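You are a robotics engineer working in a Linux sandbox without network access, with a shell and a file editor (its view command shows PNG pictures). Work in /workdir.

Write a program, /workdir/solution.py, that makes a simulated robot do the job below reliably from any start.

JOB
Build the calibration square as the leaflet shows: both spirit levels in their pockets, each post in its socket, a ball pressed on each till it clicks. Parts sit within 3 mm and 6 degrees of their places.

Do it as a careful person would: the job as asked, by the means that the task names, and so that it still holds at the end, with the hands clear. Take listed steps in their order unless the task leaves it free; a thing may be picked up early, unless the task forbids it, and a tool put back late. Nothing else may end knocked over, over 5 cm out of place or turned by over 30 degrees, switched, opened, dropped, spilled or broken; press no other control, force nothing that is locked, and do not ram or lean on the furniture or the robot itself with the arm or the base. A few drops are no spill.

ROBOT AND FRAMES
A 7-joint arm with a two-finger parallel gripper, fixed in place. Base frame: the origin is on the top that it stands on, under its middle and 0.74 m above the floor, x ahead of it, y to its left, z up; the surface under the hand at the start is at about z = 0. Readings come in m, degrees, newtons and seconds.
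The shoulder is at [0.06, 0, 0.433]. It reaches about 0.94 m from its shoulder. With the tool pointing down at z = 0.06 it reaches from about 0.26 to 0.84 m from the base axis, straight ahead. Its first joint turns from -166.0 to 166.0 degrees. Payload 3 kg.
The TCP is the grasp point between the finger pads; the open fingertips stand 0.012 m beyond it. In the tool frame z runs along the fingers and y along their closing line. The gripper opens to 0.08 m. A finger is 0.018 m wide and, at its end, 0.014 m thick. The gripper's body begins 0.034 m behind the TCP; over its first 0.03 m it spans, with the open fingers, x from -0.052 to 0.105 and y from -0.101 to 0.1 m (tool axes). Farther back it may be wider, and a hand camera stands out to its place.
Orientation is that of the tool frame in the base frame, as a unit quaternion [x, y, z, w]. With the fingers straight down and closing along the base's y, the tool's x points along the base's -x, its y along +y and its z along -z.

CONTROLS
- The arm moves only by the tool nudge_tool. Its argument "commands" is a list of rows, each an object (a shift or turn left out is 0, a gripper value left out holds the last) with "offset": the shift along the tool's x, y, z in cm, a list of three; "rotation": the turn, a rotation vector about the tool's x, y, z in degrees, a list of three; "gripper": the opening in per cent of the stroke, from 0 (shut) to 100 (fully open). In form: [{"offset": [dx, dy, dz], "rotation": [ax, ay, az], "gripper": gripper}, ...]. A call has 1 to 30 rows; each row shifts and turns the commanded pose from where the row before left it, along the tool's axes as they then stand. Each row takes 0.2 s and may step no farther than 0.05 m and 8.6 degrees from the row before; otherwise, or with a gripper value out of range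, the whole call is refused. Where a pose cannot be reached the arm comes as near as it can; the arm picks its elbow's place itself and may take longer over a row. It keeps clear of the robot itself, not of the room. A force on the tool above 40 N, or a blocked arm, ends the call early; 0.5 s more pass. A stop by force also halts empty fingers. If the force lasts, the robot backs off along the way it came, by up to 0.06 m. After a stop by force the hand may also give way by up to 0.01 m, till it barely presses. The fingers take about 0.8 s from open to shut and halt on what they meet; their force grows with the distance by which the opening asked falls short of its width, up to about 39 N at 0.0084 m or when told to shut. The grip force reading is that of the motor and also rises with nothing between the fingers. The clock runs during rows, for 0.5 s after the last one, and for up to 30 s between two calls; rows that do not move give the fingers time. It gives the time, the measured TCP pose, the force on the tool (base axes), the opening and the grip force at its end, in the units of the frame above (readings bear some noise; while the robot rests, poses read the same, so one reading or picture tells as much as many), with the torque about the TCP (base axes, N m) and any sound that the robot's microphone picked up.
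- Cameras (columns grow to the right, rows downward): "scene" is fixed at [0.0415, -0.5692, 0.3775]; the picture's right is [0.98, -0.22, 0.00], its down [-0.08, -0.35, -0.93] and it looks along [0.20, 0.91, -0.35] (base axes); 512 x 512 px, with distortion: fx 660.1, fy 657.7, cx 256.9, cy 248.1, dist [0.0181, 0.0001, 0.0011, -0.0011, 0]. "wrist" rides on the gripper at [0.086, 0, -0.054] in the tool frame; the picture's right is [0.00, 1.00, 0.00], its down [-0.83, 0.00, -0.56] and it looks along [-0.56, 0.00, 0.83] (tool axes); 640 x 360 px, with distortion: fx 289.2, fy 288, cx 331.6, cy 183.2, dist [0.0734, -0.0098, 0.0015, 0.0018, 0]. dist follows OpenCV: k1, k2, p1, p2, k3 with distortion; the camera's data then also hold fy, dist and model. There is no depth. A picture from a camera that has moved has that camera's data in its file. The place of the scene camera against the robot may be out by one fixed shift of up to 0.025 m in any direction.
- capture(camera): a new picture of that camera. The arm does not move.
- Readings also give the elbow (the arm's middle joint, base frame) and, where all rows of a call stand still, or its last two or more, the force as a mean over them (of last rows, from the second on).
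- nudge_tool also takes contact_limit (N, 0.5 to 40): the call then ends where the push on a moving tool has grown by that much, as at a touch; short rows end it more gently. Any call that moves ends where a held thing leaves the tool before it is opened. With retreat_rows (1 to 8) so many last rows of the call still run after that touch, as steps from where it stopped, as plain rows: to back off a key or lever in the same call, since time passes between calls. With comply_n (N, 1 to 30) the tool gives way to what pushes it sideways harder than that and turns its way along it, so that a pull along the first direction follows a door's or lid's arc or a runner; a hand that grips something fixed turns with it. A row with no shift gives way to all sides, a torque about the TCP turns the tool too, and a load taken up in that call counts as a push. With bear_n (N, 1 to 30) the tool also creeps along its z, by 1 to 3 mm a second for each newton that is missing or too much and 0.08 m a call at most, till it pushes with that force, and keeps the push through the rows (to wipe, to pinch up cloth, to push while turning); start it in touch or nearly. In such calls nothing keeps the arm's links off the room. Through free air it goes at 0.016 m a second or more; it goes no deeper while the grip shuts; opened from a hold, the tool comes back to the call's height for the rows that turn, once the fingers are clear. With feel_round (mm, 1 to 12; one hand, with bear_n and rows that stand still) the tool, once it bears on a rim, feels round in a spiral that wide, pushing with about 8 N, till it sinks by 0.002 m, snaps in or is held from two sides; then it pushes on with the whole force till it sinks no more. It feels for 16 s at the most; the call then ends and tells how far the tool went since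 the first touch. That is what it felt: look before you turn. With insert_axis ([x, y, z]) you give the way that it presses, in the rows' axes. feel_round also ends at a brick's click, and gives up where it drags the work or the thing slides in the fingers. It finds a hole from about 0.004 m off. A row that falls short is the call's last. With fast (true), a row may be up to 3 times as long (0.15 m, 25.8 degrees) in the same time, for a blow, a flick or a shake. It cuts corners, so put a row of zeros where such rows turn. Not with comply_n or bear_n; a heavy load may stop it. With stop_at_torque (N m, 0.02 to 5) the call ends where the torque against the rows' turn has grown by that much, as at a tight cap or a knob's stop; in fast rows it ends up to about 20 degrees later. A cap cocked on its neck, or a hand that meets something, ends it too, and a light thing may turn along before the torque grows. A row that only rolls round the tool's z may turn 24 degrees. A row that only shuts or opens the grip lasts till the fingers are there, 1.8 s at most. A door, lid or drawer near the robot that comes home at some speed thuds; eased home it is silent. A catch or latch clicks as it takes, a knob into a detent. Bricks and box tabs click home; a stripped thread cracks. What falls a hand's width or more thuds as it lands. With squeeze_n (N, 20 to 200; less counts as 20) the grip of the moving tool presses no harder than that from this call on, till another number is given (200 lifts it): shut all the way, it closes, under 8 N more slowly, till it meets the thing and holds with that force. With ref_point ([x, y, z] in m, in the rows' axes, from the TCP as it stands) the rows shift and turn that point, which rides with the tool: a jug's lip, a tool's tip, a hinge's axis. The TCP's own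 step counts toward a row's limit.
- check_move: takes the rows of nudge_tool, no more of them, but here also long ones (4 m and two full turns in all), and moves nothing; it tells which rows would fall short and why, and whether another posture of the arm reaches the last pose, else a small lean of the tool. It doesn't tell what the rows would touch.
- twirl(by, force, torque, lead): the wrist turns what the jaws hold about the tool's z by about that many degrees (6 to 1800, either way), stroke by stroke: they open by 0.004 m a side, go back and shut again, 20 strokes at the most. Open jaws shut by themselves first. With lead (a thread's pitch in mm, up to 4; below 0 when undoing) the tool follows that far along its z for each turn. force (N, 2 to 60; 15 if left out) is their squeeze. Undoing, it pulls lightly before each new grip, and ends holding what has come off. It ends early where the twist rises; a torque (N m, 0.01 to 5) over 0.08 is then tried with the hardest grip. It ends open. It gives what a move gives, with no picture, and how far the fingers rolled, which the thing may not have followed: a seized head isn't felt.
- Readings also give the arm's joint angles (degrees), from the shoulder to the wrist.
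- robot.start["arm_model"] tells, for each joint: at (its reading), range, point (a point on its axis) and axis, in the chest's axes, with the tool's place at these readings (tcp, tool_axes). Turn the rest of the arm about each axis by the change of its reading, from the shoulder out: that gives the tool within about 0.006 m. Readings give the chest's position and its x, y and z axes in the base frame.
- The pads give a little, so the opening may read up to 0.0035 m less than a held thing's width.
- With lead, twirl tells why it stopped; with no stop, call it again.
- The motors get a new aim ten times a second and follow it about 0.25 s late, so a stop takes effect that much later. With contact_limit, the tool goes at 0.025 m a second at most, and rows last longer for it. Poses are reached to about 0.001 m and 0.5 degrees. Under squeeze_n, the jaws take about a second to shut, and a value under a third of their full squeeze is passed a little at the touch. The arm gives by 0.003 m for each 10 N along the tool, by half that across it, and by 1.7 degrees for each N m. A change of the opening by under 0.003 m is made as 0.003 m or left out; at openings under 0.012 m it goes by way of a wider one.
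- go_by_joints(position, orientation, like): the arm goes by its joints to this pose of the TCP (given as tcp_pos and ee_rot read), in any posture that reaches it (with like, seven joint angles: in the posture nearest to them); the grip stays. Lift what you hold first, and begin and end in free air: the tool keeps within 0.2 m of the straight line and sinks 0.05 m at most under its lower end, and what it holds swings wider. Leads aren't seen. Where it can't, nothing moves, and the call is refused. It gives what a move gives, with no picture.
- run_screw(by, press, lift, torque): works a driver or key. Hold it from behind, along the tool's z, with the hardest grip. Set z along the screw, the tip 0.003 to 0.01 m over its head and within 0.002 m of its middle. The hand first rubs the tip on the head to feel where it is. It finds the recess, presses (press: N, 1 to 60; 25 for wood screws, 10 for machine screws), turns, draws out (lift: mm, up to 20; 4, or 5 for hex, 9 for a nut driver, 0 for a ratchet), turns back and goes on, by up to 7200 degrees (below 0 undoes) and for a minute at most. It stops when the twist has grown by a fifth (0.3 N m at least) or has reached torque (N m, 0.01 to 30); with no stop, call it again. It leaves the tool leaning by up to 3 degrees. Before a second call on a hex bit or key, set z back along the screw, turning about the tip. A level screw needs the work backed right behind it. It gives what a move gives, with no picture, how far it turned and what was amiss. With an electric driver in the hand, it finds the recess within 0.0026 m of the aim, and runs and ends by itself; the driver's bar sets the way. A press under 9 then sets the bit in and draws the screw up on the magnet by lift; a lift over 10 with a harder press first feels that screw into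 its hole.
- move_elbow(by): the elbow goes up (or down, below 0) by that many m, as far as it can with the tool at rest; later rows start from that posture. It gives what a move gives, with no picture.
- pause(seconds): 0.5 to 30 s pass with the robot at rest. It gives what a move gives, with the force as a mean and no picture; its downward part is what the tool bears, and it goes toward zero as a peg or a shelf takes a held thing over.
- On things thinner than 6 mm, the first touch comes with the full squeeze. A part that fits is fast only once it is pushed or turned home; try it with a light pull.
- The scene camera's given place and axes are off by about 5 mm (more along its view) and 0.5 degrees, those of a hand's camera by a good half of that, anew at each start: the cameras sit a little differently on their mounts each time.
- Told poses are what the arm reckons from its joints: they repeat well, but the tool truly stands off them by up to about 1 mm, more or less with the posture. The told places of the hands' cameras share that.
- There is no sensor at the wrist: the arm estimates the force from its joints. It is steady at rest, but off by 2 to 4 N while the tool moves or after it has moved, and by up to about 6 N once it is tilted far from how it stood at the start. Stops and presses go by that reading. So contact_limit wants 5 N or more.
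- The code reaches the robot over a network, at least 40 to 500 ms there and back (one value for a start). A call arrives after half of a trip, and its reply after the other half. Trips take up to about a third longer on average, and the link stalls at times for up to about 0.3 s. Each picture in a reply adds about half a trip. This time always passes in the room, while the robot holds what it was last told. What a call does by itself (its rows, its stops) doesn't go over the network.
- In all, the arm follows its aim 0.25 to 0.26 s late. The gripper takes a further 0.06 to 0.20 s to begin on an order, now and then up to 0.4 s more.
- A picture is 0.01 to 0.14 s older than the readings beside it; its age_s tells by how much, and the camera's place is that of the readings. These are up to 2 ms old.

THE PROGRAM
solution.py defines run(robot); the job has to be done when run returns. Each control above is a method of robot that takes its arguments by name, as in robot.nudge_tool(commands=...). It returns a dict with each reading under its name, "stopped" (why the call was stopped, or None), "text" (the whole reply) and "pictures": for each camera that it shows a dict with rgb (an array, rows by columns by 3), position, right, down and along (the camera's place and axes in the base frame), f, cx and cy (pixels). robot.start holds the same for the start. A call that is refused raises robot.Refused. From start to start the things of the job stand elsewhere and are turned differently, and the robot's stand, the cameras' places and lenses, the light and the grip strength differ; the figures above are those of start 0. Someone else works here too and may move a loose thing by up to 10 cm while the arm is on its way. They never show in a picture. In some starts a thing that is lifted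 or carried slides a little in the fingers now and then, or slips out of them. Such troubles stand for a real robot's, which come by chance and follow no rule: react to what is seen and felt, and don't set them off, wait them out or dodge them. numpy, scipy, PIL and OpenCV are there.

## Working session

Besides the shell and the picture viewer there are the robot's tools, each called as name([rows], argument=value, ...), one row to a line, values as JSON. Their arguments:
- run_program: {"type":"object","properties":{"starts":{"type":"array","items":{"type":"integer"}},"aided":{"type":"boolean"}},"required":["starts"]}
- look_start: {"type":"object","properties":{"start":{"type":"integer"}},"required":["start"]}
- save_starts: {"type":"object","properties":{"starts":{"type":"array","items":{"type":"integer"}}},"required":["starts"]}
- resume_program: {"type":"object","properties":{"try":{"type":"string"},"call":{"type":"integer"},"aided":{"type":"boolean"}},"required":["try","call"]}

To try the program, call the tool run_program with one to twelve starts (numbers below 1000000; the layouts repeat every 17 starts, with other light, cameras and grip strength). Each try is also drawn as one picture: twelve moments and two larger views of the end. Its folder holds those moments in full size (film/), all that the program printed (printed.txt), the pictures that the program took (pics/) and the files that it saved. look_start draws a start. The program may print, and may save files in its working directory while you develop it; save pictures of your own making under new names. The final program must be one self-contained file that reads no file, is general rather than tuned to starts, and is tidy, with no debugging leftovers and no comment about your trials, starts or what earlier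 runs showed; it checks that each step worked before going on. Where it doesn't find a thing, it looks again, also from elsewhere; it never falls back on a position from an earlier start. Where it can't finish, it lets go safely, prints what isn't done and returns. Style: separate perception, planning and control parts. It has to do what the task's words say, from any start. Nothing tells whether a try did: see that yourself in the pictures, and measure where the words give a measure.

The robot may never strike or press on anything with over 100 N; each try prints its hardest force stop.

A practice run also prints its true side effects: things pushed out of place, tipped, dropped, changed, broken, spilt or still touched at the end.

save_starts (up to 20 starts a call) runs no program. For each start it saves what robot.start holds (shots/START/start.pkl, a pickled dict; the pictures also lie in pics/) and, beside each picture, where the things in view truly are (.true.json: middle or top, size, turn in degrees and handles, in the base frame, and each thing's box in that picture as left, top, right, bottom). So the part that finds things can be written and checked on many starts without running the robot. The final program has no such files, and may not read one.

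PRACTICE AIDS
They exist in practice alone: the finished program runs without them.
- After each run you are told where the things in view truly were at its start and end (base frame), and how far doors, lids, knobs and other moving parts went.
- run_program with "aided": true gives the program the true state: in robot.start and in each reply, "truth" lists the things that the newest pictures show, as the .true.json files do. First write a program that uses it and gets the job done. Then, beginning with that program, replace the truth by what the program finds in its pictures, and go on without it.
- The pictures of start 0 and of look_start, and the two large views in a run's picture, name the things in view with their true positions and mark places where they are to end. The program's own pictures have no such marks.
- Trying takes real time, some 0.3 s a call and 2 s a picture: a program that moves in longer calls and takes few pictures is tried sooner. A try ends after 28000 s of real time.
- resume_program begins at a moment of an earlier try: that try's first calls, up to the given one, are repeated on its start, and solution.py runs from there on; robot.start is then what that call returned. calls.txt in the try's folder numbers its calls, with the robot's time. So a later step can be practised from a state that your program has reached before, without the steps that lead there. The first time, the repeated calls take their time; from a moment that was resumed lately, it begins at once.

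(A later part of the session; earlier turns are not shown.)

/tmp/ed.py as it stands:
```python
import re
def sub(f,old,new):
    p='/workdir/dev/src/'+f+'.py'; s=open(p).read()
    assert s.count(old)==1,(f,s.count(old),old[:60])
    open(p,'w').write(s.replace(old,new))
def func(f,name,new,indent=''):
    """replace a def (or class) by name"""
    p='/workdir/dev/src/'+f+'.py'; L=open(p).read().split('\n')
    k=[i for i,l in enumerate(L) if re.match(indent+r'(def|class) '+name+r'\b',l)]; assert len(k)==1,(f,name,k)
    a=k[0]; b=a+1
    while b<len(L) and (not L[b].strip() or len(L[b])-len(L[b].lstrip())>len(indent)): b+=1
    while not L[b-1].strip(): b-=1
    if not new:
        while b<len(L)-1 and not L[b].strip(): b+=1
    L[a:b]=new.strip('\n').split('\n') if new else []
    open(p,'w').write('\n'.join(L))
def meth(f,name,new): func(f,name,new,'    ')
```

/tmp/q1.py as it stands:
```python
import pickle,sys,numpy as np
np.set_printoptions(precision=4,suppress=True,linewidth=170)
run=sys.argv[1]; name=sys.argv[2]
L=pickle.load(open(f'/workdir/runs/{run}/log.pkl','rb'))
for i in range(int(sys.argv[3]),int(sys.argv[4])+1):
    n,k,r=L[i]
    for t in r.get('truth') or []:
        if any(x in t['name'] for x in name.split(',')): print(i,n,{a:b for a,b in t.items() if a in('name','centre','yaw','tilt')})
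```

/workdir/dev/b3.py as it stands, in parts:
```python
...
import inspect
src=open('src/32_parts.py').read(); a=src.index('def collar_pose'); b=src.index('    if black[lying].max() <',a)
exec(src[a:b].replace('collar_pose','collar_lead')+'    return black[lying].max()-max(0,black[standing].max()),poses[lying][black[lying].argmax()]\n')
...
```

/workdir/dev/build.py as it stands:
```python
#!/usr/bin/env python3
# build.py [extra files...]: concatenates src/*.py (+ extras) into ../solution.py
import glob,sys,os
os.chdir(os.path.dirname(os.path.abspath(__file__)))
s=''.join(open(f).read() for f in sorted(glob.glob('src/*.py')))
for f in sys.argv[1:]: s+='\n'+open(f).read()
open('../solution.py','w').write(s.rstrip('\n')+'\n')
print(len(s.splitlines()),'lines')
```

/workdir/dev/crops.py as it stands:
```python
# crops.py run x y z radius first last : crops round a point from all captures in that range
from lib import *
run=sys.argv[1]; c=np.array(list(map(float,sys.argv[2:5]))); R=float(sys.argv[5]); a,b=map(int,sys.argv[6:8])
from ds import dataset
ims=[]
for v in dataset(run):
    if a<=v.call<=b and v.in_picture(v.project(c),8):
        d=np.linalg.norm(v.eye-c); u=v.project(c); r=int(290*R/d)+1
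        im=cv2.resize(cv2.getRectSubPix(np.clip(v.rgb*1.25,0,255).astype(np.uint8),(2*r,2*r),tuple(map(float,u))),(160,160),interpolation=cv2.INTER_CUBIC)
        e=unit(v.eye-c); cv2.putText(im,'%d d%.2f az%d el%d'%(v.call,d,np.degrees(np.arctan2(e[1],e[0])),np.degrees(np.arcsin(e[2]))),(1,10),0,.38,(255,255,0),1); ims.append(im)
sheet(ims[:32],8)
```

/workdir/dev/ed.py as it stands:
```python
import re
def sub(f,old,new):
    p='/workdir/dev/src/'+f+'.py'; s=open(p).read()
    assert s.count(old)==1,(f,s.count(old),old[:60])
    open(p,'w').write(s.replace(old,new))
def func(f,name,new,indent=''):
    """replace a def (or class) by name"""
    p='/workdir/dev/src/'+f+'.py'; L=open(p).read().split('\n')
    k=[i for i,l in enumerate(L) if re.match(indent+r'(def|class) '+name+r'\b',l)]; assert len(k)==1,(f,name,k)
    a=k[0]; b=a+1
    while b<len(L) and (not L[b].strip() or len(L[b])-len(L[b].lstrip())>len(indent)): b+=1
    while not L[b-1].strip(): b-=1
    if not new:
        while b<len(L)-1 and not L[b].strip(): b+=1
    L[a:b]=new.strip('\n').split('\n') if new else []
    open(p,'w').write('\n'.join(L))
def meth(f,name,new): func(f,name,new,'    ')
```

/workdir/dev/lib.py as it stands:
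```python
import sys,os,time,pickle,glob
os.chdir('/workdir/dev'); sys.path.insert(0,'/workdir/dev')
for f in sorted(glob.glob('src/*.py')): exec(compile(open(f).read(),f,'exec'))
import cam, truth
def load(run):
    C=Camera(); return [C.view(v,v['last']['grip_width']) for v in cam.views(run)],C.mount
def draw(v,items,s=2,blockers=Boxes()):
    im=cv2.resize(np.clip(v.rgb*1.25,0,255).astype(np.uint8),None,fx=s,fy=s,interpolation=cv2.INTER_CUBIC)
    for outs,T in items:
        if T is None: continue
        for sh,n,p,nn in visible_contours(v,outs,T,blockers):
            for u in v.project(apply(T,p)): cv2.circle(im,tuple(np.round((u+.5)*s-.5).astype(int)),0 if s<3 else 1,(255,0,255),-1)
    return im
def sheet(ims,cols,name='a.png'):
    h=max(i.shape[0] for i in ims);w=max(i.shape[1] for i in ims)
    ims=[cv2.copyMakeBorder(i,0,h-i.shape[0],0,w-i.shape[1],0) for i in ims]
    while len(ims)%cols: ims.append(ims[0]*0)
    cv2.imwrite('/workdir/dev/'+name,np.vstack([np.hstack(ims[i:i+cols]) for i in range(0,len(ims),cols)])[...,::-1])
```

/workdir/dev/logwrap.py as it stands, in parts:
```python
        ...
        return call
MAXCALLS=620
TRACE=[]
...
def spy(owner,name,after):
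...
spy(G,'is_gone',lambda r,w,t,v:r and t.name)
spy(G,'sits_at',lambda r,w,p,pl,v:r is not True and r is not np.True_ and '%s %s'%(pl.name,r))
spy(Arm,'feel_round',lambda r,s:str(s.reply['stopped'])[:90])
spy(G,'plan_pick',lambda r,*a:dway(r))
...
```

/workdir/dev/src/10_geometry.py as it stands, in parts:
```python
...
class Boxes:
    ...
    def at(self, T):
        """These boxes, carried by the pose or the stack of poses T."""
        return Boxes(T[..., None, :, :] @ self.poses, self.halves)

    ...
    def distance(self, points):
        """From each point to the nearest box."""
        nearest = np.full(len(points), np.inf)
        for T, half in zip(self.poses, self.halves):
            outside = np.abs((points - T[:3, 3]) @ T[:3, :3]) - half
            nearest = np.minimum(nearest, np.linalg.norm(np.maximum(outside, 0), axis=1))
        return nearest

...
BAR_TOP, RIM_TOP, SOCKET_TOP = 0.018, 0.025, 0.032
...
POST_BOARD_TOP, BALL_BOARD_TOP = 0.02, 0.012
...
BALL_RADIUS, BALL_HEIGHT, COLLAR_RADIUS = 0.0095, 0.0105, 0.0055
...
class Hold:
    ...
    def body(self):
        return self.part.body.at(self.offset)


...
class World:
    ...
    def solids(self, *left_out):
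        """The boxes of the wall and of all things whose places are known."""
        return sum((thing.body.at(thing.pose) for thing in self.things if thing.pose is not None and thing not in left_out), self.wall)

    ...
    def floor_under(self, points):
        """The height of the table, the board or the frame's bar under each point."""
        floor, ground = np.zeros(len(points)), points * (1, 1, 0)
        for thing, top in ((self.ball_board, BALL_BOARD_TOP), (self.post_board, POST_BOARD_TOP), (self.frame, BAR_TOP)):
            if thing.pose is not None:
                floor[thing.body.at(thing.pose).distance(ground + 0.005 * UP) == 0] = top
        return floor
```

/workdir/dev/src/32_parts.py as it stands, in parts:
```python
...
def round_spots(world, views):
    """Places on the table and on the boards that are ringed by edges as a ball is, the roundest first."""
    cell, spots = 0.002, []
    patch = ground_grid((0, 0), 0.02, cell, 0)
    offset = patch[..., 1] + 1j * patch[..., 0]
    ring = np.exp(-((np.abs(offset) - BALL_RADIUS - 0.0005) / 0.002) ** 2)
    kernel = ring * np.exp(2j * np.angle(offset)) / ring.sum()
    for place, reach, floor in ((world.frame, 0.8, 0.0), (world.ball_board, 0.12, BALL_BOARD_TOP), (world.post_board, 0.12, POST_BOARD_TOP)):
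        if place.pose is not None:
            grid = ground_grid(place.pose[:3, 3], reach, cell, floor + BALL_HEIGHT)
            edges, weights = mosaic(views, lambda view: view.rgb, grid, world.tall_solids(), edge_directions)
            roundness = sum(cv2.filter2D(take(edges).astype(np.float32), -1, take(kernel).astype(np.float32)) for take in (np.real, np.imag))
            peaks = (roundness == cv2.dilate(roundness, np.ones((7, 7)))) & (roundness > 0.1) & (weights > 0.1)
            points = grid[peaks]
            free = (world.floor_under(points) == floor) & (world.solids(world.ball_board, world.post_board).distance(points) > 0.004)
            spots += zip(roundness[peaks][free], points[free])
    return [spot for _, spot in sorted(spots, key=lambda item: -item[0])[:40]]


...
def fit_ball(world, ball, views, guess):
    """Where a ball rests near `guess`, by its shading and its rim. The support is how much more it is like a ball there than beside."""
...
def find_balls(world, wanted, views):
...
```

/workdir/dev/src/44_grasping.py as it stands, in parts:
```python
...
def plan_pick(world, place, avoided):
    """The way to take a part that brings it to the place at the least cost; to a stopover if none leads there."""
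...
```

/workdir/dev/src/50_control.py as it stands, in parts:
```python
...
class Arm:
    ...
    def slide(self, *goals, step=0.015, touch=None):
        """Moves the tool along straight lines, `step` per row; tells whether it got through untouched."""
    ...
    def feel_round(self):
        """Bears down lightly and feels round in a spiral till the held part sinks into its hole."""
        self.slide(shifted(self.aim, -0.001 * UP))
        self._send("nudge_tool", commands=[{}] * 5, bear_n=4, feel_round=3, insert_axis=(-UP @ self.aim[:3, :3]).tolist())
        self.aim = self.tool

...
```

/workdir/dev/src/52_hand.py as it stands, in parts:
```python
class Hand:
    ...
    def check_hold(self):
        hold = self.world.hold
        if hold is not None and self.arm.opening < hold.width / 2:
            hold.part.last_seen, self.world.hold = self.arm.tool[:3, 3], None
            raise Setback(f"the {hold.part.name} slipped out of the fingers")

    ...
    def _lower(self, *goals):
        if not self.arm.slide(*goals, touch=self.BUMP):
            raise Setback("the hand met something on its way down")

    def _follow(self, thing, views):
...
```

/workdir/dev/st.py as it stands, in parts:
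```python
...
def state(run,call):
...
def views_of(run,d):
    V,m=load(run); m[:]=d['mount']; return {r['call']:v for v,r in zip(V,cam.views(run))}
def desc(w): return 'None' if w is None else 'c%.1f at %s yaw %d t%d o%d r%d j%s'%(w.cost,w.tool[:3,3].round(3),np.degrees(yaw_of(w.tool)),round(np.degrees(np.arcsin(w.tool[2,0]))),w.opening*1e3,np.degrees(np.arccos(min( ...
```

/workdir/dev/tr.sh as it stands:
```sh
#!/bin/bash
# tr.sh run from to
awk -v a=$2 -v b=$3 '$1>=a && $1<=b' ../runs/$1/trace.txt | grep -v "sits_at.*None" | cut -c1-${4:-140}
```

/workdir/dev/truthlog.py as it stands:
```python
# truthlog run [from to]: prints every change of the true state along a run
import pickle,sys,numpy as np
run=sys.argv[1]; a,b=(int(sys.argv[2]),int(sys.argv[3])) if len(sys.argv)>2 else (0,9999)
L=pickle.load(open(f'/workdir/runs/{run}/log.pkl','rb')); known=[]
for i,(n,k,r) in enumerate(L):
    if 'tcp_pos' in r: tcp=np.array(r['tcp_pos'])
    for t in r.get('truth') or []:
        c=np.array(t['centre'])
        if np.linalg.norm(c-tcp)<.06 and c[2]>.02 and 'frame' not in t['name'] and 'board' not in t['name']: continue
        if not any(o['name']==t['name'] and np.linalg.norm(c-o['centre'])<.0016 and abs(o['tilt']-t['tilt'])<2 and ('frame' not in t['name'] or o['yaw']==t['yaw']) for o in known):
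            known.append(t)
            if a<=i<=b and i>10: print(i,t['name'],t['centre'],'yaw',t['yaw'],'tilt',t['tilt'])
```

```bash
cd /workdir/dev; grep -n "SETBACK\|sits_at\|plan_pick\|update_world" ../runs/019_start15/trace.txt | cut -d: -f2- | cut -c1-170; python truthlog.py 019_start15 | tail -22
```

```text
  10 update_world 5 views missing [] (11s)
  18 update_world 8 views missing [] (7s)
  26 update_world 11 views missing [] (7s)
  26 plan_pick spirit level c0.0 at [ 0.063 -0.583  0.019] yaw -141 tilt 0 open 23 rise 0 -> None 
  48 sits_at the level in the long arm False 
  48 put SETBACK the spirit level does not seem to sit right
  57 sits_at the level in the long arm None 
  57 sits_at the level in the long arm None 
  57 update_world 4 views missing [] (3s)
  57 plan_pick spirit level c2.4 at [ 0.114 -0.754  0.022] yaw -135 tilt 36 open 23 rise 36 -> None (3s)
  82 plan_pick red post c2.3 at [ 0.301 -0.071  0.044] yaw 156 tilt 15 open 20 rise 15 -> None 
 106 plan_pick yellow post c1.6 at [0.249 0.014 0.076] yaw -123 tilt 36 open 20 rise 36 -> None 
 133 plan_pick blue post c1.0 at [ 0.276 -0.029  0.097] yaw 167 tilt 20 open 20 rise 20 -> None 
 156 plan_pick green post c0.1 at [ 0.327 -0.114  0.056] yaw 160 tilt 8 open 20 rise 8 -> None 
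 181 plan_pick ball c0.4 at [ 0.227 -0.523  0.016] yaw 90 tilt 20 open 27 rise 20 -> None 
 197 put SETBACK the hand met something on its way down
 206 sits_at the level in the short arm None 
 206 sits_at the level in the short arm None 
 206 sits_at the red post None 
 206 sits_at the red post None 
 206 sits_at the yellow post False 
 206 sits_at the blue post None 
 206 sits_at the blue post None 
 206 sits_at the ball on the red post False 
 206 sits_at the ball on the red post False 
 206 sits_at the ball on the red post None 
 206 sits_at the ball on the red post None 
 206 sits_at the ball on the green post False 
 206 sits_at the ball on the green post False 
 206 sits_at the ball on the green post False 
 206 sits_at the ball on the yellow post False 
 206 sits_at the ball on the yellow post False 
 206 sits_at the ball on the yellow post False 
 206 sits_at the ball on the yellow post False 
 206 sits_at the ball on the blue post False 
 206 sits_at the ball on the blue post None 
 206 sits_at the ball on the blue post None 
 206 update_world 4 views missing ['ball'] (5s)
 213 sits_at the level in the short arm None 
 213 sits_at the level in the short arm None 
 213 sits_at the red post None 
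 213 sits_at the yellow post False 
 213 sits_at the blue post None 
 213 sits_at the blue post None 
 213 sits_at the blue post None 
 213 sits_at the ball on the red post False 
 213 sits_at the ball on the red post False 
 213 sits_at the ball on the red post False 
 213 sits_at the ball on the red post None 
 213 sits_at the ball on the green post False 
 213 sits_at the ball on the green post False 
 213 sits_at the ball on the green post False 
 213 sits_at the ball on the green post False 
 213 sits_at the ball on the yellow post False 
 213 sits_at the ball on the yellow post False 
 213 sits_at the ball on the yellow post False 
 213 sits_at the ball on the yellow post False 
 213 sits_at the ball on the blue post False 
 213 sits_at the ball on the blue post None 
 213 sits_at the ball on the blue post None 
 213 sits_at the ball on the blue post None 
 213 update_world 7 views missing ['ball'] (7s)
 225 sits_at the level in the short arm None 
 225 sits_at the level in the short arm None 
 225 sits_at the red post None 
 225 sits_at the yellow post False 
 225 sits_at the blue post None 
 225 sits_at the blue post None 
 225 sits_at the blue post None 
 225 sits_at the ball on the red post False 
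 225 sits_at the ball on the red post False 
 225 sits_at the ball on the red post False 
 225 sits_at the ball on the red post None 
 225 sits_at the ball on the green post False 
 225 sits_at the ball on the green post False 
 225 sits_at the ball on the green post False 
 225 sits_at the ball on the green post False 
 225 sits_at the ball on the yellow post False 
 225 sits_at the ball on the yellow post False 
 225 sits_at the ball on the yellow post False 
 225 sits_at the ball on the yellow post False 
 225 sits_at the ball on the blue post False 
 225 sits_at the ball on the blue post None 
 225 sits_at the ball on the blue post None 
 225 sits_at the ball on the blue post None 
 225 update_world 10 views missing ['ball'] (7s)
 233 sits_at the level in the short arm None 
 233 sits_at the level in the short arm None 
 233 sits_at the red post None 
 233 sits_at the yellow post False 
 233 sits_at the blue post None 
 233 sits_at the blue post None 
 233 sits_at the blue post None 
 233 sits_at the ball on the red post False 
 233 sits_at the ball on the red post False 
 233 sits_at the ball on the red post False 
 233 sits_at the ball on the red post None 
 233 sits_at the ball on the green post False 
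 233 sits_at the ball on the green post False 
 233 sits_at the ball on the green post False 
 233 sits_at the ball on the green post False 
 233 sits_at the ball on the yellow post False 
 233 sits_at the ball on the yellow post False 
 233 sits_at the ball on the yellow post False 
 233 sits_at the ball on the yellow post False 
 233 sits_at the ball on the blue post False 
 233 sits_at the ball on the blue post None 
 233 sits_at the ball on the blue post None 
 233 sits_at the ball on the blue post None 
 233 update_world 13 views missing ['ball'] (9s)
 242 sits_at the level in the short arm None 
 242 sits_at the level in the short arm None 
 242 sits_at the red post None 
 242 sits_at the yellow post False 
 242 sits_at the blue post None 
 242 sits_at the blue post None 
 242 sits_at the blue post None 
 242 sits_at the ball on the red post False 
 242 sits_at the ball on the red post False 
 242 sits_at the ball on the red post False 
 242 sits_at the ball on the red post None 
 242 sits_at the ball on the green post False 
 242 sits_at the ball on the green post False 
 242 sits_at the ball on the green post False 
 242 sits_at the ball on the green post False 
 242 sits_at the ball on the yellow post False 
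 242 sits_at the ball on the yellow post False 
 242 sits_at the ball on the yellow post False 
 242 sits_at the ball on the yellow post False 
 242 sits_at the ball on the blue post False 
 242 sits_at the ball on the blue post None 
 242 sits_at the ball on the blue post None 
 242 sits_at the ball on the blue post None 
 242 update_world 16 views missing ['ball'] (9s)
 254 sits_at the level in the short arm None 
 254 sits_at the level in the short arm None 
 254 sits_at the red post None 
 254 sits_at the yellow post False 
 254 sits_at the blue post None 
 254 sits_at the blue post None 
 254 sits_at the blue post None 
 254 sits_at the ball on the red post False 
 254 sits_at the ball on the red post False 
 254 sits_at the ball on the red post False 
 254 sits_at the ball on the red post None 
 254 sits_at the ball on the green post False 
 254 sits_at the ball on the green post False 
 254 sits_at the ball on the green post False 
 254 sits_at the ball on the green post False 
 254 sits_at the ball on the yellow post False 
 254 sits_at the ball on the yellow post False 
 254 sits_at the ball on the yellow post False 
 254 sits_at the ball on the yellow post False 
 254 sits_at the ball on the blue post False 
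 254 sits_at the ball on the blue post None 
 254 sits_at the ball on the blue post None 
 254 sits_at the ball on the blue post None 
 254 update_world 19 views missing ['ball'] (9s)
 254 plan_pick ball c0.4 at [ 0.216 -0.647  0.016] yaw 75 tilt 20 open 27 rise 20 -> None 
 281 plan_pick ball c0.4 at [ 0.36  -0.481  0.015] yaw -135 tilt -8 open 27 rise 8 -> None 
 310 plan_pick ball c0.7 at [ 0.278 -0.779  0.016] yaw -75 tilt 20 open 27 rise 20 -> None 
 337 plan_pick None 
 345 sits_at the level in the short arm None 
 345 sits_at the red post None 
 345 sits_at the red post None 
 345 sits_at the red post None 
 345 sits_at the yellow post False 
 345 sits_at the blue post None 
 345 sits_at the blue post None 
 345 update_world 4 views missing ['ball'] (3s)
 353 sits_at the level in the short arm None 
 353 sits_at the red post None 
 353 sits_at the red post None 
 353 sits_at the red post None 
 353 sits_at the red post None 
 353 sits_at the yellow post False 
 353 sits_at the yellow post None 
 353 sits_at the blue post None 
 353 sits_at the blue post None 
 353 sits_at the blue post None 
 353 update_world 7 views missing ['ball'] (4s)
 363 sits_at the level in the short arm None 
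 363 sits_at the red post None 
 363 sits_at the red post None 
 363 sits_at the red post None 
 363 sits_at the red post None 
 363 sits_at the yellow post False 
 363 sits_at the yellow post None 
 363 sits_at the blue post None 
 363 sits_at the blue post None 
 363 sits_at the blue post None 
 363 update_world 10 views missing ['ball'] (3s)
 374 sits_at the level in the short arm None 
 374 sits_at the red post None 
 374 sits_at the red post None 
 374 sits_at the red post None 
 374 sits_at the red post None 
 374 sits_at the yellow post False 
 374 sits_at the yellow post None 
 374 sits_at the blue post None 
 374 sits_at the blue post None 
 374 sits_at the blue post None 
 374 update_world 13 views missing ['ball'] (4s)
 384 sits_at the level in the short arm None 
 384 sits_at the red post None 
 384 sits_at the red post None 
 384 sits_at the red post None 
 384 sits_at the red post None 
 384 sits_at the yellow post False 
 384 sits_at the yellow post None 
 384 sits_at the blue post None 
 384 sits_at the blue post None 
 384 sits_at the blue post None 
 384 update_world 16 views missing ['ball'] (5s)
 395 sits_at the level in the short arm None 
 395 sits_at the red post None 
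 395 sits_at the red post None 
 395 sits_at the red post None 
 395 sits_at the red post None 
 395 sits_at the yellow post False 
 395 sits_at the yellow post None 
 395 sits_at the blue post None 
 395 sits_at the blue post None 
 395 sits_at the blue post None 
 395 update_world 19 views missing ['ball'] (6s)
 395 plan_pick None 
 403 sits_at the level in the long arm None 
 403 sits_at the level in the long arm None 
 403 sits_at the level in the short arm None 
 403 sits_at the level in the short arm None 
 403 sits_at the red post None 
 403 sits_at the red post None 
 403 sits_at the yellow post False 
 403 sits_at the yellow post None 
 403 sits_at the blue post None 
 403 update_world 4 views missing ['ball'] (4s)
 411 sits_at the level in the long arm None 
 411 sits_at the level in the short arm None 
 411 sits_at the level in the short arm None 
 411 sits_at the level in the short arm None 
 411 sits_at the red post None 
 411 sits_at the red post None 
 411 sits_at the red post None 
 411 sits_at the red post None 
 411 sits_at the yellow post False 
 411 sits_at the yellow post None 
 411 sits_at the yellow post None 
 411 sits_at the blue post None 
 411 sits_at the blue post None 
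 411 sits_at the blue post None 
 411 sits_at the ball on the red post None 
 411 sits_at the ball on the red post None 
 411 sits_at the ball on the yellow post None 
 411 update_world 7 views missing ['ball'] (3s)
 421 sits_at the level in the long arm None 
 421 sits_at the level in the short arm None 
 421 sits_at the level in the short arm None 
 421 sits_at the level in the short arm None 
 421 sits_at the red post None 
 421 sits_at the red post None 
 421 sits_at the red post None 
 421 sits_at the red post None 
 421 sits_at the yellow post False 
 421 sits_at the yellow post None 
 421 sits_at the yellow post None 
 421 sits_at the blue post None 
 421 sits_at the blue post None 
 421 sits_at the blue post None 
 421 sits_at the ball on the red post None 
 421 sits_at the ball on the red post None 
 421 sits_at the ball on the yellow post None 
 421 update_world 10 views missing ['ball'] (4s)
 429 sits_at the level in the long arm None 
 429 sits_at the level in the short arm None 
 429 sits_at the level in the short arm None 
 429 sits_at the level in the short arm None 
 429 sits_at the red post None 
 429 sits_at the red post None 
 429 sits_at the red post None 
 429 sits_at the red post None 
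 429 sits_at the yellow post False 
 429 sits_at the yellow post None 
 429 sits_at the yellow post None 
 429 sits_at the blue post None 
 429 sits_at the blue post None 
 429 sits_at the ball on the red post None 
 429 sits_at the ball on the red post None 
 429 update_world 13 views missing ['ball'] (5s)
 438 sits_at the level in the long arm None 
 438 sits_at the level in the short arm None 
 438 sits_at the level in the short arm None 
 438 sits_at the level in the short arm None 
 438 sits_at the red post None 
 438 sits_at the red post None 
 438 sits_at the red post None 
 438 sits_at the red post None 
 438 sits_at the yellow post False 
 438 sits_at the yellow post None 
 438 sits_at the yellow post None 
 438 sits_at the blue post None 
 438 sits_at the blue post None 
 438 sits_at the ball on the red post None 
 438 sits_at the ball on the red post None 
 438 update_world 16 views missing ['ball'] (6s)
 452 sits_at the level in the long arm None 
 452 sits_at the level in the short arm None 
 452 sits_at the level in the short arm None 
 452 sits_at the level in the short arm None 
 452 sits_at the red post None 
 452 sits_at the red post None 
 452 sits_at the red post None 
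 452 sits_at the red post None 
 452 sits_at the yellow post False 
 452 sits_at the yellow post None 
 452 sits_at the yellow post None 
 452 sits_at the blue post None 
 452 sits_at the blue post None 
 452 sits_at the ball on the red post None 
 452 sits_at the ball on the red post None 
 452 update_world 19 views missing ['ball'] (6s)
 452 plan_pick None 
 460 sits_at the level in the long arm None 
 460 sits_at the level in the short arm None 
 460 sits_at the red post None 
 460 sits_at the yellow post None 
 460 sits_at the blue post None 
 460 sits_at the blue post None 
 460 sits_at the green post None 
 460 sits_at the ball on the yellow post None 
 460 update_world 4 views missing ['ball'] (2s)
 468 sits_at the level in the long arm None 
 468 sits_at the level in the long arm None 
 468 sits_at the level in the short arm None 
 468 sits_at the level in the short arm None 
 468 sits_at the level in the short arm None 
 468 sits_at the red post None 
 468 sits_at the red post None 
 468 sits_at the red post None 
 468 sits_at the yellow post None 
 468 sits_at the yellow post None 
 468 sits_at the blue post None 
 468 sits_at the blue post None 
 468 sits_at the blue post None 
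 468 sits_at the blue post None 
 468 sits_at the green post None 
 468 sits_at the ball on the red post None 
 468 sits_at the ball on the red post None 
 468 sits_at the ball on the green post None 
 468 sits_at the ball on the yellow post None 
 468 sits_at the ball on the yellow post None 
 468 update_world 7 views missing ['ball'] (3s)
 479 sits_at the level in the long arm None 
 479 sits_at the level in the long arm None 
 479 sits_at the level in the short arm None 
 479 sits_at the level in the short arm None 
 479 sits_at the level in the short arm None 
 479 sits_at the red post None 
 479 sits_at the red post None 
 479 sits_at the red post None 
 479 sits_at the yellow post None 
 479 sits_at the yellow post None 
 479 sits_at the blue post None 
 479 sits_at the blue post None 
 479 sits_at the blue post None 
 479 sits_at the blue post None 
 479 sits_at the green post None 
 479 sits_at the ball on the red post None 
 479 sits_at the ball on the red post None 
 479 sits_at the ball on the red post None 
 479 sits_at the ball on the green post None 
 479 sits_at the ball on the yellow post None 
 479 sits_at the ball on the yellow post None 
 479 update_world 10 views missing ['ball'] (4s)
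 487 sits_at the level in the long arm None 
 487 sits_at the level in the long arm None 
 487 sits_at the level in the short arm None 
 487 sits_at the level in the short arm None 
 487 sits_at the level in the short arm None 
 487 sits_at the red post None 
 487 sits_at the red post None 
 487 sits_at the red post None 
 487 sits_at the yellow post None 
 487 sits_at the yellow post None 
 487 sits_at the blue post None 
 487 sits_at the blue post None 
 487 sits_at the blue post None 
 487 sits_at the blue post None 
 487 sits_at the ball on the red post None 
 487 sits_at the ball on the red post None 
 487 sits_at the ball on the red post None 
 487 sits_at the ball on the yellow post None 
 487 sits_at the ball on the yellow post None 
 487 update_world 13 views missing ['ball'] (6s)
 497 sits_at the level in the long arm None 
 497 sits_at the level in the long arm None 
 497 sits_at the level in the short arm None 
 497 sits_at the level in the short arm None 
 497 sits_at the level in the short arm None 
 497 sits_at the red post None 
 497 sits_at the red post None 
 497 sits_at the red post None 
 497 sits_at the yellow post None 
 497 sits_at the yellow post None 
 497 sits_at the blue post None 
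 497 sits_at the blue post None 
 497 sits_at the blue post None 
 497 sits_at the ball on the red post None 
 497 sits_at the ball on the red post None 
 497 sits_at the ball on the red post None 
 497 sits_at the ball on the yellow post None 
 497 update_world 16 views missing ['ball'] (6s)
 506 sits_at the level in the long arm None 
 506 sits_at the level in the short arm None 
 506 sits_at the level in the short arm None 
 506 sits_at the level in the short arm None 
 506 sits_at the red post None 
 506 sits_at the red post None 
 506 sits_at the red post None 
 506 sits_at the yellow post None 
 506 sits_at the blue post None 
 506 sits_at the blue post None 
 506 sits_at the blue post None 
 506 sits_at the ball on the red post None 
 506 sits_at the ball on the red post None 
 506 sits_at the ball on the red post None 
 506 update_world 19 views missing ['ball'] (6s)
 514 sits_at the level in the short arm None 
 514 sits_at the level in the short arm None 
 514 sits_at the red post None 
 514 sits_at the red post None 
 514 sits_at the red post None 
 514 sits_at the blue post None 
 514 sits_at the blue post None 
 514 update_world 4 views missing ['ball'] (2s)
11 post board [0.289, -0.05, 0.01] yaw -59.0 tilt 0
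47 spirit level [0.147, -0.382, 0.026] yaw -74.0 tilt 0
81 spirit level [0.169, -0.211, 0.026] yaw -165.0 tilt 0
105 red post [0.104, -0.23, 0.044] yaw -117.0 tilt 0
118 green post [0.328, -0.114, 0.042] yaw -60.0 tilt 2
118 blue post [0.278, -0.028, 0.062] yaw -60.0 tilt 1
132 yellow post [0.13, -0.321, 0.064] yaw 161.0 tilt 0
155 blue post [0.234, -0.193, 0.074] yaw -90.0 tilt 0
180 green post [0.164, -0.441, 0.054] yaw -113.0 tilt 0
196 marker ball [0.114, -0.263, 0.028] yaw -108.0 tilt 6
197 marker ball [0.124, -0.249, 0.027] yaw 0.0 tilt 90
198 marker ball [0.127, -0.249, 0.027] yaw 0.0 tilt 90
280 marker ball [0.104, -0.23, 0.072] yaw 84.0 tilt 0
309 marker ball [0.164, -0.442, 0.092] yaw -20.0 tilt 0
336 marker ball [0.13, -0.321, 0.112] yaw -146.0 tilt 0
```

```bash
cd /workdir/dev; python - <<'EOF'
s=open('logwrap.py').read()
s=s.replace("spy(G,'sits_at',lambda r,w,p,pl,v:r is not True and r is not np.True_ and '%s %s'%(pl.name,r))\n","spy(Thing,'forget',lambda r,s:s.name)\n")
open('logwrap.py','w').write(s)
EOF
python calls.py 019_start15 186 199 | cut -c1-210; ./tr.sh 019_start15 186 198; python /tmp/q1.py 019_start15 ball 192 197 | grep -v "0.01\]\|board"; ./tr.sh 019_start15 40 48;  OMP_NUM_THREADS=1 python crops.py 019_start15 .12 -.245 .03 .04 190 260
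```

```text
186 nudge_tool 6 rows sum [ -0.08  29.81 -76.82] lim 10.0 grip None tcp [ 227.7 -530.1   51.1] F [-0.1, -1.2, 1.3] w 0.0267 t 348.7  
187 capture tool [ 227.72 -529.32   51.  ]
188 nudge_tool 3 rows sum [ -0.53   7.48 -34.6 ] lim 10.0 grip None tcp [ 227.  -522.8   16.9] F [0.0, -0.4, 1.7] w 0.0267 t 351.7  
189 capture tool [ 227.13 -521.63   16.91]
190 nudge_tool 1 rows sum [0. 0. 0.] lim None grip 0.0 tcp [ 227.  -522.6   16.8] F [0.1, -0.3, 1.7] w 0.0177 t 353.1  
191 nudge_tool 16 rows sum [ -0.01 -37.62 112.07] lim None grip None tcp [ 227.  -560.4  129. ] F [-1.2, 0.4, -0.3] w 0.0177 t 357.1  
192 capture tool [ 226.96 -559.32  128.71]
193 go_by_joints  tcp [ 168.6 -432.5  181.5] F [-1.3, 0.0, -1.3] w 0.0177 t 360.0  
194 go_by_joints  tcp [ 114.4 -265.7  195.9] F [-1.3, -0.9, -0.4] w 0.0177 t 361.8  
195 capture tool [ 114.53 -265.12  195.65]
196 check_move every row is in reach
197 nudge_tool 6 rows sum [ -8.15  25.89 -77.47] lim 10.0 grip None tcp [ 114.7 -266.1  194.5] F [-1.4, -0.5, 0.3] w 0.0 t 363.0 stopped in row 1: the held thing left the tool; the commanded pose is now the mea
198 nudge_tool 1 rows sum [-0.39 -0.65  1.05] lim None grip None tcp [ 113.8 -266.8  195.7] F [-0.7, 0.0, -0.2] w 0.0 t 363.9  
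199 nudge_tool 1 rows sum [0. 0. 0.] lim None grip 100.0 tcp [ 113.8 -266.8  195.6] F [-0.6, 0.0, -0.1] w 0.0801 t 365.4  

 187 track ball n2 sup 0.49 seen 1.00 d [-0.6 -2.1  0. ] turn [0. 0. 0.] 
 189 track ball n3 sup 0.50 seen 1.00 d [0.  0.4 1.3] turn [0. 0. 0.] 
 192 fit_hold sup 0.92 seen 0.66 d [ 0.1 -0.2  0.1] turn [ 0.  -0.3  0. ] 
 192 take done width 17.7 
 195 fit_hold sup 0.61 seen 0.67 d [ 0.  0. -0.] turn [ 0.   0.1 -0. ] 
 196 track red post n1 sup 0.78 seen 1.00 d [-0.1 -0.9 -0.1] turn [ 0.1 -0.3  0. ] 
 197 put SETBACK the hand met something on its way down
192 capture {'name': 'marker ball', 'centre': [0.227, -0.559, 0.122], 'yaw': -130.0, 'tilt': 0}
193 go_by_joints {'name': 'marker ball', 'centre': [0.168, -0.431, 0.175], 'yaw': -123.0, 'tilt': 1}
194 go_by_joints {'name': 'marker ball', 'centre': [0.114, -0.265, 0.19], 'yaw': -115.0, 'tilt': 0}
195 capture {'name': 'marker ball', 'centre': [0.114, -0.265, 0.19], 'yaw': -115.0, 'tilt': 0}
196 check_move {'name': 'marker ball', 'centre': [0.114, -0.263, 0.028], 'yaw': -108.0, 'tilt': 6}
197 nudge_tool {'name': 'marker ball', 'centre': [0.124, -0.249, 0.027], 'yaw': 0.0, 'tilt': 90}
  40 track frame n1 sup 0.95 seen 0.32 d [0.7 1.1 1. ] turn [0.  0.  0.1] 
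  42 fit_hold sup 1.00 seen 0.62 d [0.1 0.1 0.1] turn [-0.2  0.2 -0.2] 
  42 track frame n2 sup 0.92 seen 0.30 d [0.1 0.1 1.1] turn [ 0.  0. -0.] 
  44 fit_hold sup 1.00 seen 0.62 d [ 0.1  0.  -0.1] turn [-0.1 -0.7 -0.2] 
  44 track frame n3 sup 0.87 seen 0.29 d [0.4 0.2 0.4] turn [ 0.   0.  -0.2] 
  45 _insert off [-0.2 -1.8  0.3] F [0.1 0.5 0. ] 
  48 sits_at the level in the long arm False 
  48 put SETBACK the spirit level does not seem to sit right
```

View /workdir/dev/a.png

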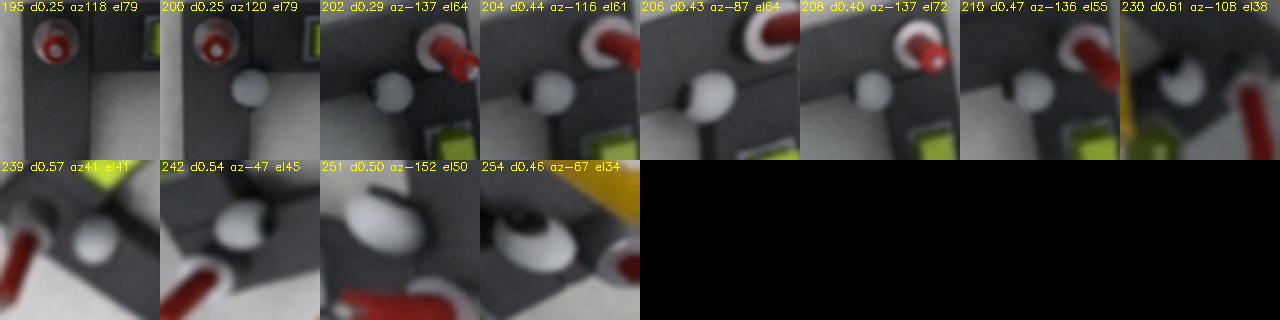

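```bash
cd /workdir/dev; cat > /tmp/e6.py <<'EOF'
from ed import *
sub('32_parts','''    """Places on the table and on the boards that are ringed''','''    """Places on the table, the boards and the frame that are ringed''')
sub('32_parts','''    for place, reach, floor in ((world.frame, 0.8, 0.0), (world.ball_board, 0.12, BALL_BOARD_TOP), (world.post_board, 0.12, POST_BOARD_TOP)):
''','''    for place, reach, floor in ((world.frame, 0.8, 0.0), (world.frame, 0.25, BAR_TOP),
                                (world.ball_board, 0.12, BALL_BOARD_TOP), (world.post_board, 0.12, POST_BOARD_TOP)):
''')
sub('32_parts','''            free = (world.floor_under(points) == floor) & (world.solids(world.ball_board, world.post_board).distance(points) > 0.004)
''','''            borne = (floor == 0) | (place.body.at(place.pose).distance(points) < BALL_HEIGHT + 0.0005)
            free = borne & (world.floor_under(points) <= floor) & (world.solids(world.ball_board, world.post_board).distance(points) > 0.004)
''')
sub('52_hand','''        if not self.arm.slide(*goals, touch=self.BUMP):
''','''        if not self.arm.slide(*goals, touch=self.BUMP):
            self.check_hold()
''')
EOF
python /tmp/e6.py; cat > d4.py <<'EOF'
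from st import *
W,d=state('019_start15',206); V=views_of('019_start15',d); b=[b for b in W.balls if b.pose is None]
vs=[V[k] for k in (200,202,204,206)]
print(np.array(round_spots(W,vs))[:5]); find_balls(W,list(b),vs); b=b[0]; print(b.pose)
print(fit_ball(W,b,vs,b.pose).support,[fit_ball(W,b,[v],b.pose).support for v in vs])
for k in W.balls:
    if k is not b: k.pose=None
print(desc(plan_pick(W,W.places[6],[])))
EOF
OMP_NUM_THREADS=1 python d4.py; grep "SETBACK\|plan_pick\|done" ../runs/019_start16/trace.txt | cut -c1-150 | sed -n 4,48p; python truthlog.py 019_start16 | head -30
```

```text
[[ 0.1272 -0.2473  0.0285]
 [ 0.3152 -0.1453  0.0105]
 [ 0.3312 -0.1833  0.0105]
 [ 0.2789 -0.6965  0.0225]
 [ 0.3175 -0.1221  0.0305]]
[[ 0.0019 -0.9999  0.0131  0.1262]
 [ 0.1433  0.0132  0.9896 -0.2478]
 [-0.9897  0.      0.1433  0.0285]
 [ 0.      0.      0.      1.    ]]
0.6877405365020781 [np.float64(0.6522867478206351), np.float64(0.6201887868040872), np.float64(0.6149235131134582), np.float64(0.6934599387723714)]
c4.5 at [ 0.126 -0.248  0.035] yaw 119 t15 o27 r15 j[-71.   4.  -2. 166.  -7.  25.  -5.]
  57 plan_pick spirit level c0.1 at [0.617 0.014 0.019] yaw 179 tilt 8 open 23 rise 8 -> None 
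  68 take done width 14.3 
  80 put done spirit level c1.4 at [0.36  0.027 0.038] yaw -111 tilt 7 open 22 rise 7 -> the level in the long arm 
  80 plan_pick spirit level c0.1 at [0.827 0.008 0.019] yaw -48 tilt 8 open 23 rise 8 -> None 
  88 take SETBACK the spirit level is no longer where it was
  99 plan_pick spirit level c5.1 at [0.89  0.031 0.021] yaw -25 tilt 30 open 35 rise 30 -> None 
 110 take SETBACK the spirit level slipped out of the fingers
 120 plan_pick spirit level c3.0 at [0.883 0.035 0.021] yaw 155 tilt -25 open 23 rise 25 -> None 
 132 take done width 14.1 
 143 put done spirit level c1.7 at [0.492 0.145 0.042] yaw -21 tilt -24 open 22 rise 24 -> the level in the short arm 
 143 plan_pick red post c2.6 at [0.269 0.314 0.045] yaw 146 tilt 8 open 20 rise 8 -> None 
 155 take done width 11.8 
 166 put done red post c0.1 at [0.414 0.174 0.055] yaw -159 tilt 8 open 19 rise 8 -> the red post 
 166 plan_pick yellow post c0.5 at [0.169 0.318 0.076] yaw 19 tilt 0 open 20 rise 0 -> None 
 179 take done width 12.0 
 193 put done yellow post c0.0 at [0.384 0.087 0.089] yaw 13 tilt 0 open 19 rise 0 -> the yellow post 
 193 plan_pick blue post c0.0 at [0.219 0.316 0.097] yaw 55 tilt 0 open 20 rise 0 -> None 
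 205 take done width 11.8 
 217 put done blue post c0.0 at [0.542 0.126 0.108] yaw 154 tilt 0 open 19 rise 0 -> the blue post 
 217 plan_pick green post c0.2 at [0.318 0.314 0.056] yaw -108 tilt 15 open 20 rise 15 -> None 
 228 take SETBACK the green post slipped out of the fingers
 237 plan_pick green post c1.8 at [0.315 0.233 0.013] yaw -106 tilt 0 open 20 rise 0 -> None 
 248 take done width 10.7 
 249 put SETBACK the arm stopped on its way: the held thing left the tool; the commanded pose is now the measured one
 257 plan_pick green post c3.5 at [0.457 0.266 0.017] yaw -31 tilt 30 open 20 rise 30 -> None 
 269 take SETBACK the green post slipped out of the fingers
 279 plan_pick green post c4.9 at [0.476 0.261 0.017] yaw 152 tilt 25 open 20 rise 25 -> None 
 290 take done width 10.5 
 297 put SETBACK the hand met something on its way down
 306 plan_pick green post c2.4 at [0.549 0.275 0.017] yaw -149 tilt 42 open 20 rise 0 -> None 
 318 take done width 10.9 
 330 _insert SETBACK the green post did not go in
 330 put SETBACK the green post did not go in
 352 put done green post c3.8 at [ 0.342 -0.042  0.066] yaw -65 tilt -47 open 19 rise 47 -> the green post 
 352 plan_pick ball c0.1 at [0.652 0.331 0.015] yaw -120 tilt 8 open 27 rise 8 -> None 
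 364 take done width 17.4 
 368 put SETBACK the red post is no longer where it was
 392 put done ball c0.4 at [0.417 0.174 0.076] yaw -170 tilt 10 open 26 rise 10 -> the ball on the red post 
 392 plan_pick ball c0.3 at [0.426 0.327 0.016] yaw 120 tilt 15 open 27 rise 15 -> None 
 403 take done width 17.4 
 419 put done ball c0.3 at [ 0.337 -0.031  0.097] yaw 159 tilt 15 open 26 rise 15 -> the ball on the green post 
 419 plan_pick ball c1.1 at [0.75  0.214 0.026] yaw -15 tilt 0 open 27 rise 0 -> None 
 431 take done width 17.6 
 446 put done ball c0.1 at [0.383 0.086 0.116] yaw -111 tilt 0 open 26 rise 0 -> the ball on the yellow post 
 446 plan_pick ball c2.6 at [0.838 0.315 0.017] yaw 15 tilt 36 open 27 rise 36 -> None 
44 spirit level [0.616, 0.015, 0.015] yaw 0.0 tilt 1
46 spirit level [0.617, 0.015, 0.008] yaw 0.0 tilt 0
79 spirit level [0.359, 0.028, 0.026] yaw 69.0 tilt 0
87 spirit level [0.894, 0.026, 0.008] yaw -52.0 tilt 0
109 spirit level [0.898, 0.027, 0.008] yaw -24.0 tilt 0
110 spirit level [0.894, 0.03, 0.008] yaw -25.0 tilt 0
142 spirit level [0.479, 0.151, 0.026] yaw 159.0 tilt 0
165 red post [0.415, 0.175, 0.044] yaw 53.0 tilt 0
192 yellow post [0.382, 0.086, 0.064] yaw -7.0 tilt 0
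216 blue post [0.542, 0.127, 0.074] yaw 98.0 tilt 0
228 green post [0.314, 0.249, 0.011] yaw 164.0 tilt 89
229 green post [0.319, 0.246, 0.006] yaw 164.0 tilt 90
249 green post [0.444, 0.272, 0.006] yaw 59.0 tilt 90
269 green post [0.451, 0.274, 0.007] yaw -86.0 tilt 87
270 green post [0.451, 0.274, 0.006] yaw -118.0 tilt 90
297 green post [0.537, 0.269, 0.006] yaw -59.0 tilt 90
351 green post [0.336, -0.03, 0.054] yaw 102.0 tilt 0
391 marker ball [0.415, 0.175, 0.072] yaw 16.0 tilt 0
418 marker ball [0.337, -0.03, 0.092] yaw -139.0 tilt 0
445 marker ball [0.382, 0.086, 0.112] yaw -110.0 tilt 0
473 marker ball [0.541, 0.127, 0.132] yaw -129.0 tilt 0
```

```bash
cd /workdir/dev; python calls.py 019_start16 107 110 225 228 245 249 266 269 287 297 326 330 | cut -c1-230; python /tmp/q1.py 019_start16 green 225 228;  python /tmp/q1.py 019_start16 green 245 249; python /tmp/q1.py 019_start16 green 266 269; python /tmp/q1.py 019_start16 green 287 297 | grep -v check; ./tr.sh 019_start16 287 330 | grep -v "track frame"
```

```text
107 nudge_tool 3 rows sum [ 11.99  -5.72 -32.39] lim 10.0 grip None tcp [888.3  31.3  21. ] F [-2.6, 1.5, -0.8] w 0.0355 t 175.6  
108 capture tool [888.92  30.7   20.75]
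109 nudge_tool 1 rows sum [0. 0. 0.] lim None grip 0.0 tcp [888.3  31.6  21.1] F [-2.3, 1.7, 0.5] w 0.0143 t 176.9  
110 nudge_tool 15 rows sum [-49.66  23.42 102.41] lim None grip None tcp [870.6  39.8  61.1] F [0.0, 0.7, -1.8] w 0.0 t 178.5 stopped in row 6: the held thing left the tool; the commanded pose is now the measured one 

225 capture tool [318.24 313.38  55.84]
226 nudge_tool 1 rows sum [ 0.76 -0.25 -0.  ] lim 10.0 grip None tcp [319.  313.8  56.1] F [1.2, -0.5, -0.4] w 0.0187 t 363.3  
227 nudge_tool 1 rows sum [0. 0. 0.] lim None grip 0.0 tcp [319.  313.8  56.1] F [0.9, -1.1, -0.1] w 0.012 t 364.3  
228 nudge_tool 17 rows sum [  9.17  26.01 128.88] lim None grip None tcp [322.1 323.7 119.2] F [0.4, -1.2, -1.2] w 0.0 t 366.5 stopped in row 9: the held thing left the tool; the commanded pose is now the measured one 

245 capture tool [315.34 233.11  14.18]
246 nudge_tool 1 rows sum [0. 0. 0.] lim None grip 0.0 tcp [314.9 233.9  14.6] F [2.3, 0.2, -0.1] w 0.0107 t 391.8  
247 nudge_tool 16 rows sum [ -0.14  -1.01 118.33] lim None grip None tcp [314.8 232.9 134. ] F [0.5, -0.2, -2.4] w 0.0107 t 395.6  
248 capture tool [315.28 232.41 133.29]
249 go_by_joints  tcp [422.1 261.7 133.4] F [2.2, -1.4, -0.4] w 0.0 t 398.6 the held thing left the tool; the commanded pose is now the measured one ['heard: thud']

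266 nudge_tool 3 rows sum [ 11.3   -7.32 -30.89] lim 10.0 grip None tcp [456.1 266.   17.4] F [-2.0, 3.1, -0.6] w 0.0195 t 423.3  
267 capture tool [456.55 265.49  17.26]
268 nudge_tool 1 rows sum [0. 0. 0.] lim None grip 0.0 tcp [455.9 266.   17.4] F [-2.1, 2.9, -0.2] w 0.0105 t 424.4  
269 nudge_tool 15 rows sum [-47.38  28.62 102.96] lim None grip None tcp [409.3 294.  118.4] F [-0.5, 1.6, -1.0] w 0.0 t 427.8 stopped in row 15: the held thing left the tool; the commanded pose is now the measured one 

287 capture tool [476.6  260.54  17.29]
288 nudge_tool 1 rows sum [0. 0. 0.] lim None grip 0.0 tcp [476.4 261.   17.7] F [0.0, -0.7, -1.1] w 0.0105 t 455.8  
289 nudge_tool 15 rows sum [ 40.2  -22.3  107.86] lim None grip None tcp [517.4 238.3 125.5] F [0.0, -1.9, -1.4] w 0.0105 t 459.4  
290 capture tool [517.31 237.81 125.65]
291 go_by_joints  tcp [516.8 237.3 159.5] F [0.8, 0.1, -2.6] w 0.0105 t 460.6  
292 go_by_joints  tcp [590.9 298.  133.6] F [-0.2, -0.5, -0.2] w 0.0105 t 462.3  
293 capture tool [590.92 297.38 133.39]
294 check_move every row is in reach
295 nudge_tool 6 rows sum [-25.12 -13.69 -76.32] lim 10.0 grip None tcp [565.6 283.7  57.7] F [0.5, -1.6, -1.6] w 0.0105 t 466.3  
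296 capture tool [565.82 282.84  57.75]
297 nudge_tool 2 rows sum [ -7.87  -3.8  -26.5 ] lim 10.0 grip None tcp [557.2 279.6  31.3] F [1.2, -0.6, 0.8] w 0.0 t 468.0 stopped in row 2: the held thing left the tool; the commanded pose is now the measured one 

326 nudge_tool 2 rows sum [-16.61   9.77 -17.45] lim 10.0 grip None tcp [351.4 -42.7  90.7] F [-0.2, -1.8, -2.7] w 0.0109 t 511.6  
327 capture tool [351.51 -43.48  90.06]
328 nudge_tool 16 rows sum [  0.42   0.4  -23.55] lim 6.0 grip None tcp [350.9 -43.   81.8] F [0.8, -2.1, -0.1] w 0.0109 t 514.2 stopped in row 8: the force on the tool changed by as much as was asked; the commanded pose now lies 
329 nudge_tool 1 rows sum [-0.  0. -1.] lim None grip None tcp [350.9 -42.9  81.8] F [0.6, -1.9, 3.7] w 0.0109 t 515.0  
330 nudge_tool 5 rows sum [0. 0. 0.] lim None grip None tcp [350.6 -40.8  80.4] F [-1.4, -3.0, 3.9] w 0.0109 t 531.7  

225 capture {'name': 'green post', 'centre': [0.319, 0.313, 0.042], 'yaw': -2.0, 'tilt': 0}
226 nudge_tool {'name': 'green post', 'centre': [0.319, 0.313, 0.042], 'yaw': -2.0, 'tilt': 0}
227 nudge_tool {'name': 'green post', 'centre': [0.319, 0.313, 0.042], 'yaw': -3.0, 'tilt': 0}
228 nudge_tool {'name': 'green post', 'centre': [0.314, 0.249, 0.011], 'yaw': 164.0, 'tilt': 89}
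245 capture {'name': 'green post', 'centre': [0.319, 0.246, 0.006], 'yaw': 164.0, 'tilt': 90}
246 nudge_tool {'name': 'green post', 'centre': [0.318, 0.246, 0.006], 'yaw': 164.0, 'tilt': 90}
247 nudge_tool {'name': 'green post', 'centre': [0.318, 0.245, 0.125], 'yaw': 164.0, 'tilt': 90}
248 capture {'name': 'green post', 'centre': [0.318, 0.245, 0.125], 'yaw': 164.0, 'tilt': 90}
249 go_by_joints {'name': 'green post', 'centre': [0.444, 0.272, 0.006], 'yaw': 59.0, 'tilt': 90}
266 nudge_tool {'name': 'green post', 'centre': [0.445, 0.273, 0.006], 'yaw': 59.0, 'tilt': 90}
267 capture {'name': 'green post', 'centre': [0.445, 0.273, 0.006], 'yaw': 59.0, 'tilt': 90}
268 nudge_tool {'name': 'green post', 'centre': [0.445, 0.273, 0.006], 'yaw': 59.0, 'tilt': 90}
269 nudge_tool {'name': 'green post', 'centre': [0.451, 0.274, 0.007], 'yaw': -86.0, 'tilt': 87}
287 capture {'name': 'green post', 'centre': [0.451, 0.274, 0.006], 'yaw': -118.0, 'tilt': 90}
288 nudge_tool {'name': 'green post', 'centre': [0.451, 0.274, 0.006], 'yaw': -117.0, 'tilt': 90}
289 nudge_tool {'name': 'green post', 'centre': [0.492, 0.251, 0.114], 'yaw': -115.0, 'tilt': 90}
290 capture {'name': 'green post', 'centre': [0.492, 0.251, 0.114], 'yaw': -115.0, 'tilt': 90}
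291 go_by_joints {'name': 'green post', 'centre': [0.491, 0.251, 0.148], 'yaw': -115.0, 'tilt': 90}
292 go_by_joints {'name': 'green post', 'centre': [0.567, 0.284, 0.12], 'yaw': -27.0, 'tilt': 85}
293 capture {'name': 'green post', 'centre': [0.567, 0.284, 0.12], 'yaw': -27.0, 'tilt': 85}
295 nudge_tool {'name': 'green post', 'centre': [0.542, 0.27, 0.044], 'yaw': -27.0, 'tilt': 85}
296 capture {'name': 'green post', 'centre': [0.542, 0.27, 0.044], 'yaw': -27.0, 'tilt': 85}
297 nudge_tool {'name': 'green post', 'centre': [0.537, 0.269, 0.006], 'yaw': -59.0, 'tilt': 90}
 287 track green post n3 sup 0.99 seen 1.00 d [ 0.1  0.  -0.4] turn [-0.   0.5  0.2] 
 290 fit_hold sup 0.94 seen 0.75 d [ 0.1 -0.1  0.1] turn [ 1.1 -0.1  0. ] 
 290 take done width 10.5 
 293 fit_hold sup 0.95 seen 0.75 d [-0.1 -0.   0.2] turn [0.3 0.3 0. ] 
 296 fit_hold sup 0.95 seen 0.75 d [-0.  -0.   0.1] turn [0.1 0.  0. ] 
 297 put SETBACK the hand met something on its way down
 306 sits_at the red post False 
 306 update_world 4 views missing [] (4s)
 306 plan_pick green post c2.4 at [0.549 0.275 0.017] yaw -149 tilt 42 open 20 rise 0 -> None 
 311 track green post n1 sup 0.99 seen 1.00 d [ 0.5 -0.2  0.1] turn [ 0.1 -0.3 -0. ] 
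 313 track green post n2 sup 0.87 seen 1.00 d [-0.3  0.8 -0.4] turn [0.3 0.3 0. ] 
 315 track green post n3 sup 0.90 seen 1.00 d [-0.2 -0.1 -0.5] turn [-0.1  0.1  0. ] 
 318 fit_hold sup 0.99 seen 0.49 d [-0.1  0.1 -0.1] turn [ 0.7 -0.5 -0. ] 
 318 take done width 10.9 
 322 fit_hold sup 1.00 seen 0.51 d [0.4 0.4 0.6] turn [-0.3  0.5  0. ] 
 325 fit_hold sup 1.00 seen 0.51 d [-0.1  0.  -0. ] turn [0.  0.2 0. ] 
 327 fit_hold sup 1.00 seen 0.51 d [-0.1 -0.   0.1] turn [-0.   0.2  0. ] 
 330 feel_round None 
 330 _insert SETBACK the green post did not go in
 330 put SETBACK the green post did not go in
```

```bash
cd /workdir/dev; sed -i 's/bear_n=4, feel_round=3,/bear_n=4, feel_round=4,/' src/50_control.py; sed -i 's/^MAXCALLS=620/MAXCALLS=900/' logwrap.py; python build.py logwrap.py; df -h /workdir | tail -1; du -sh ../runs
```

```text
2108 lines
/dev/vda        252G  3.6G   78G   5% /
2.1G	../runs
```

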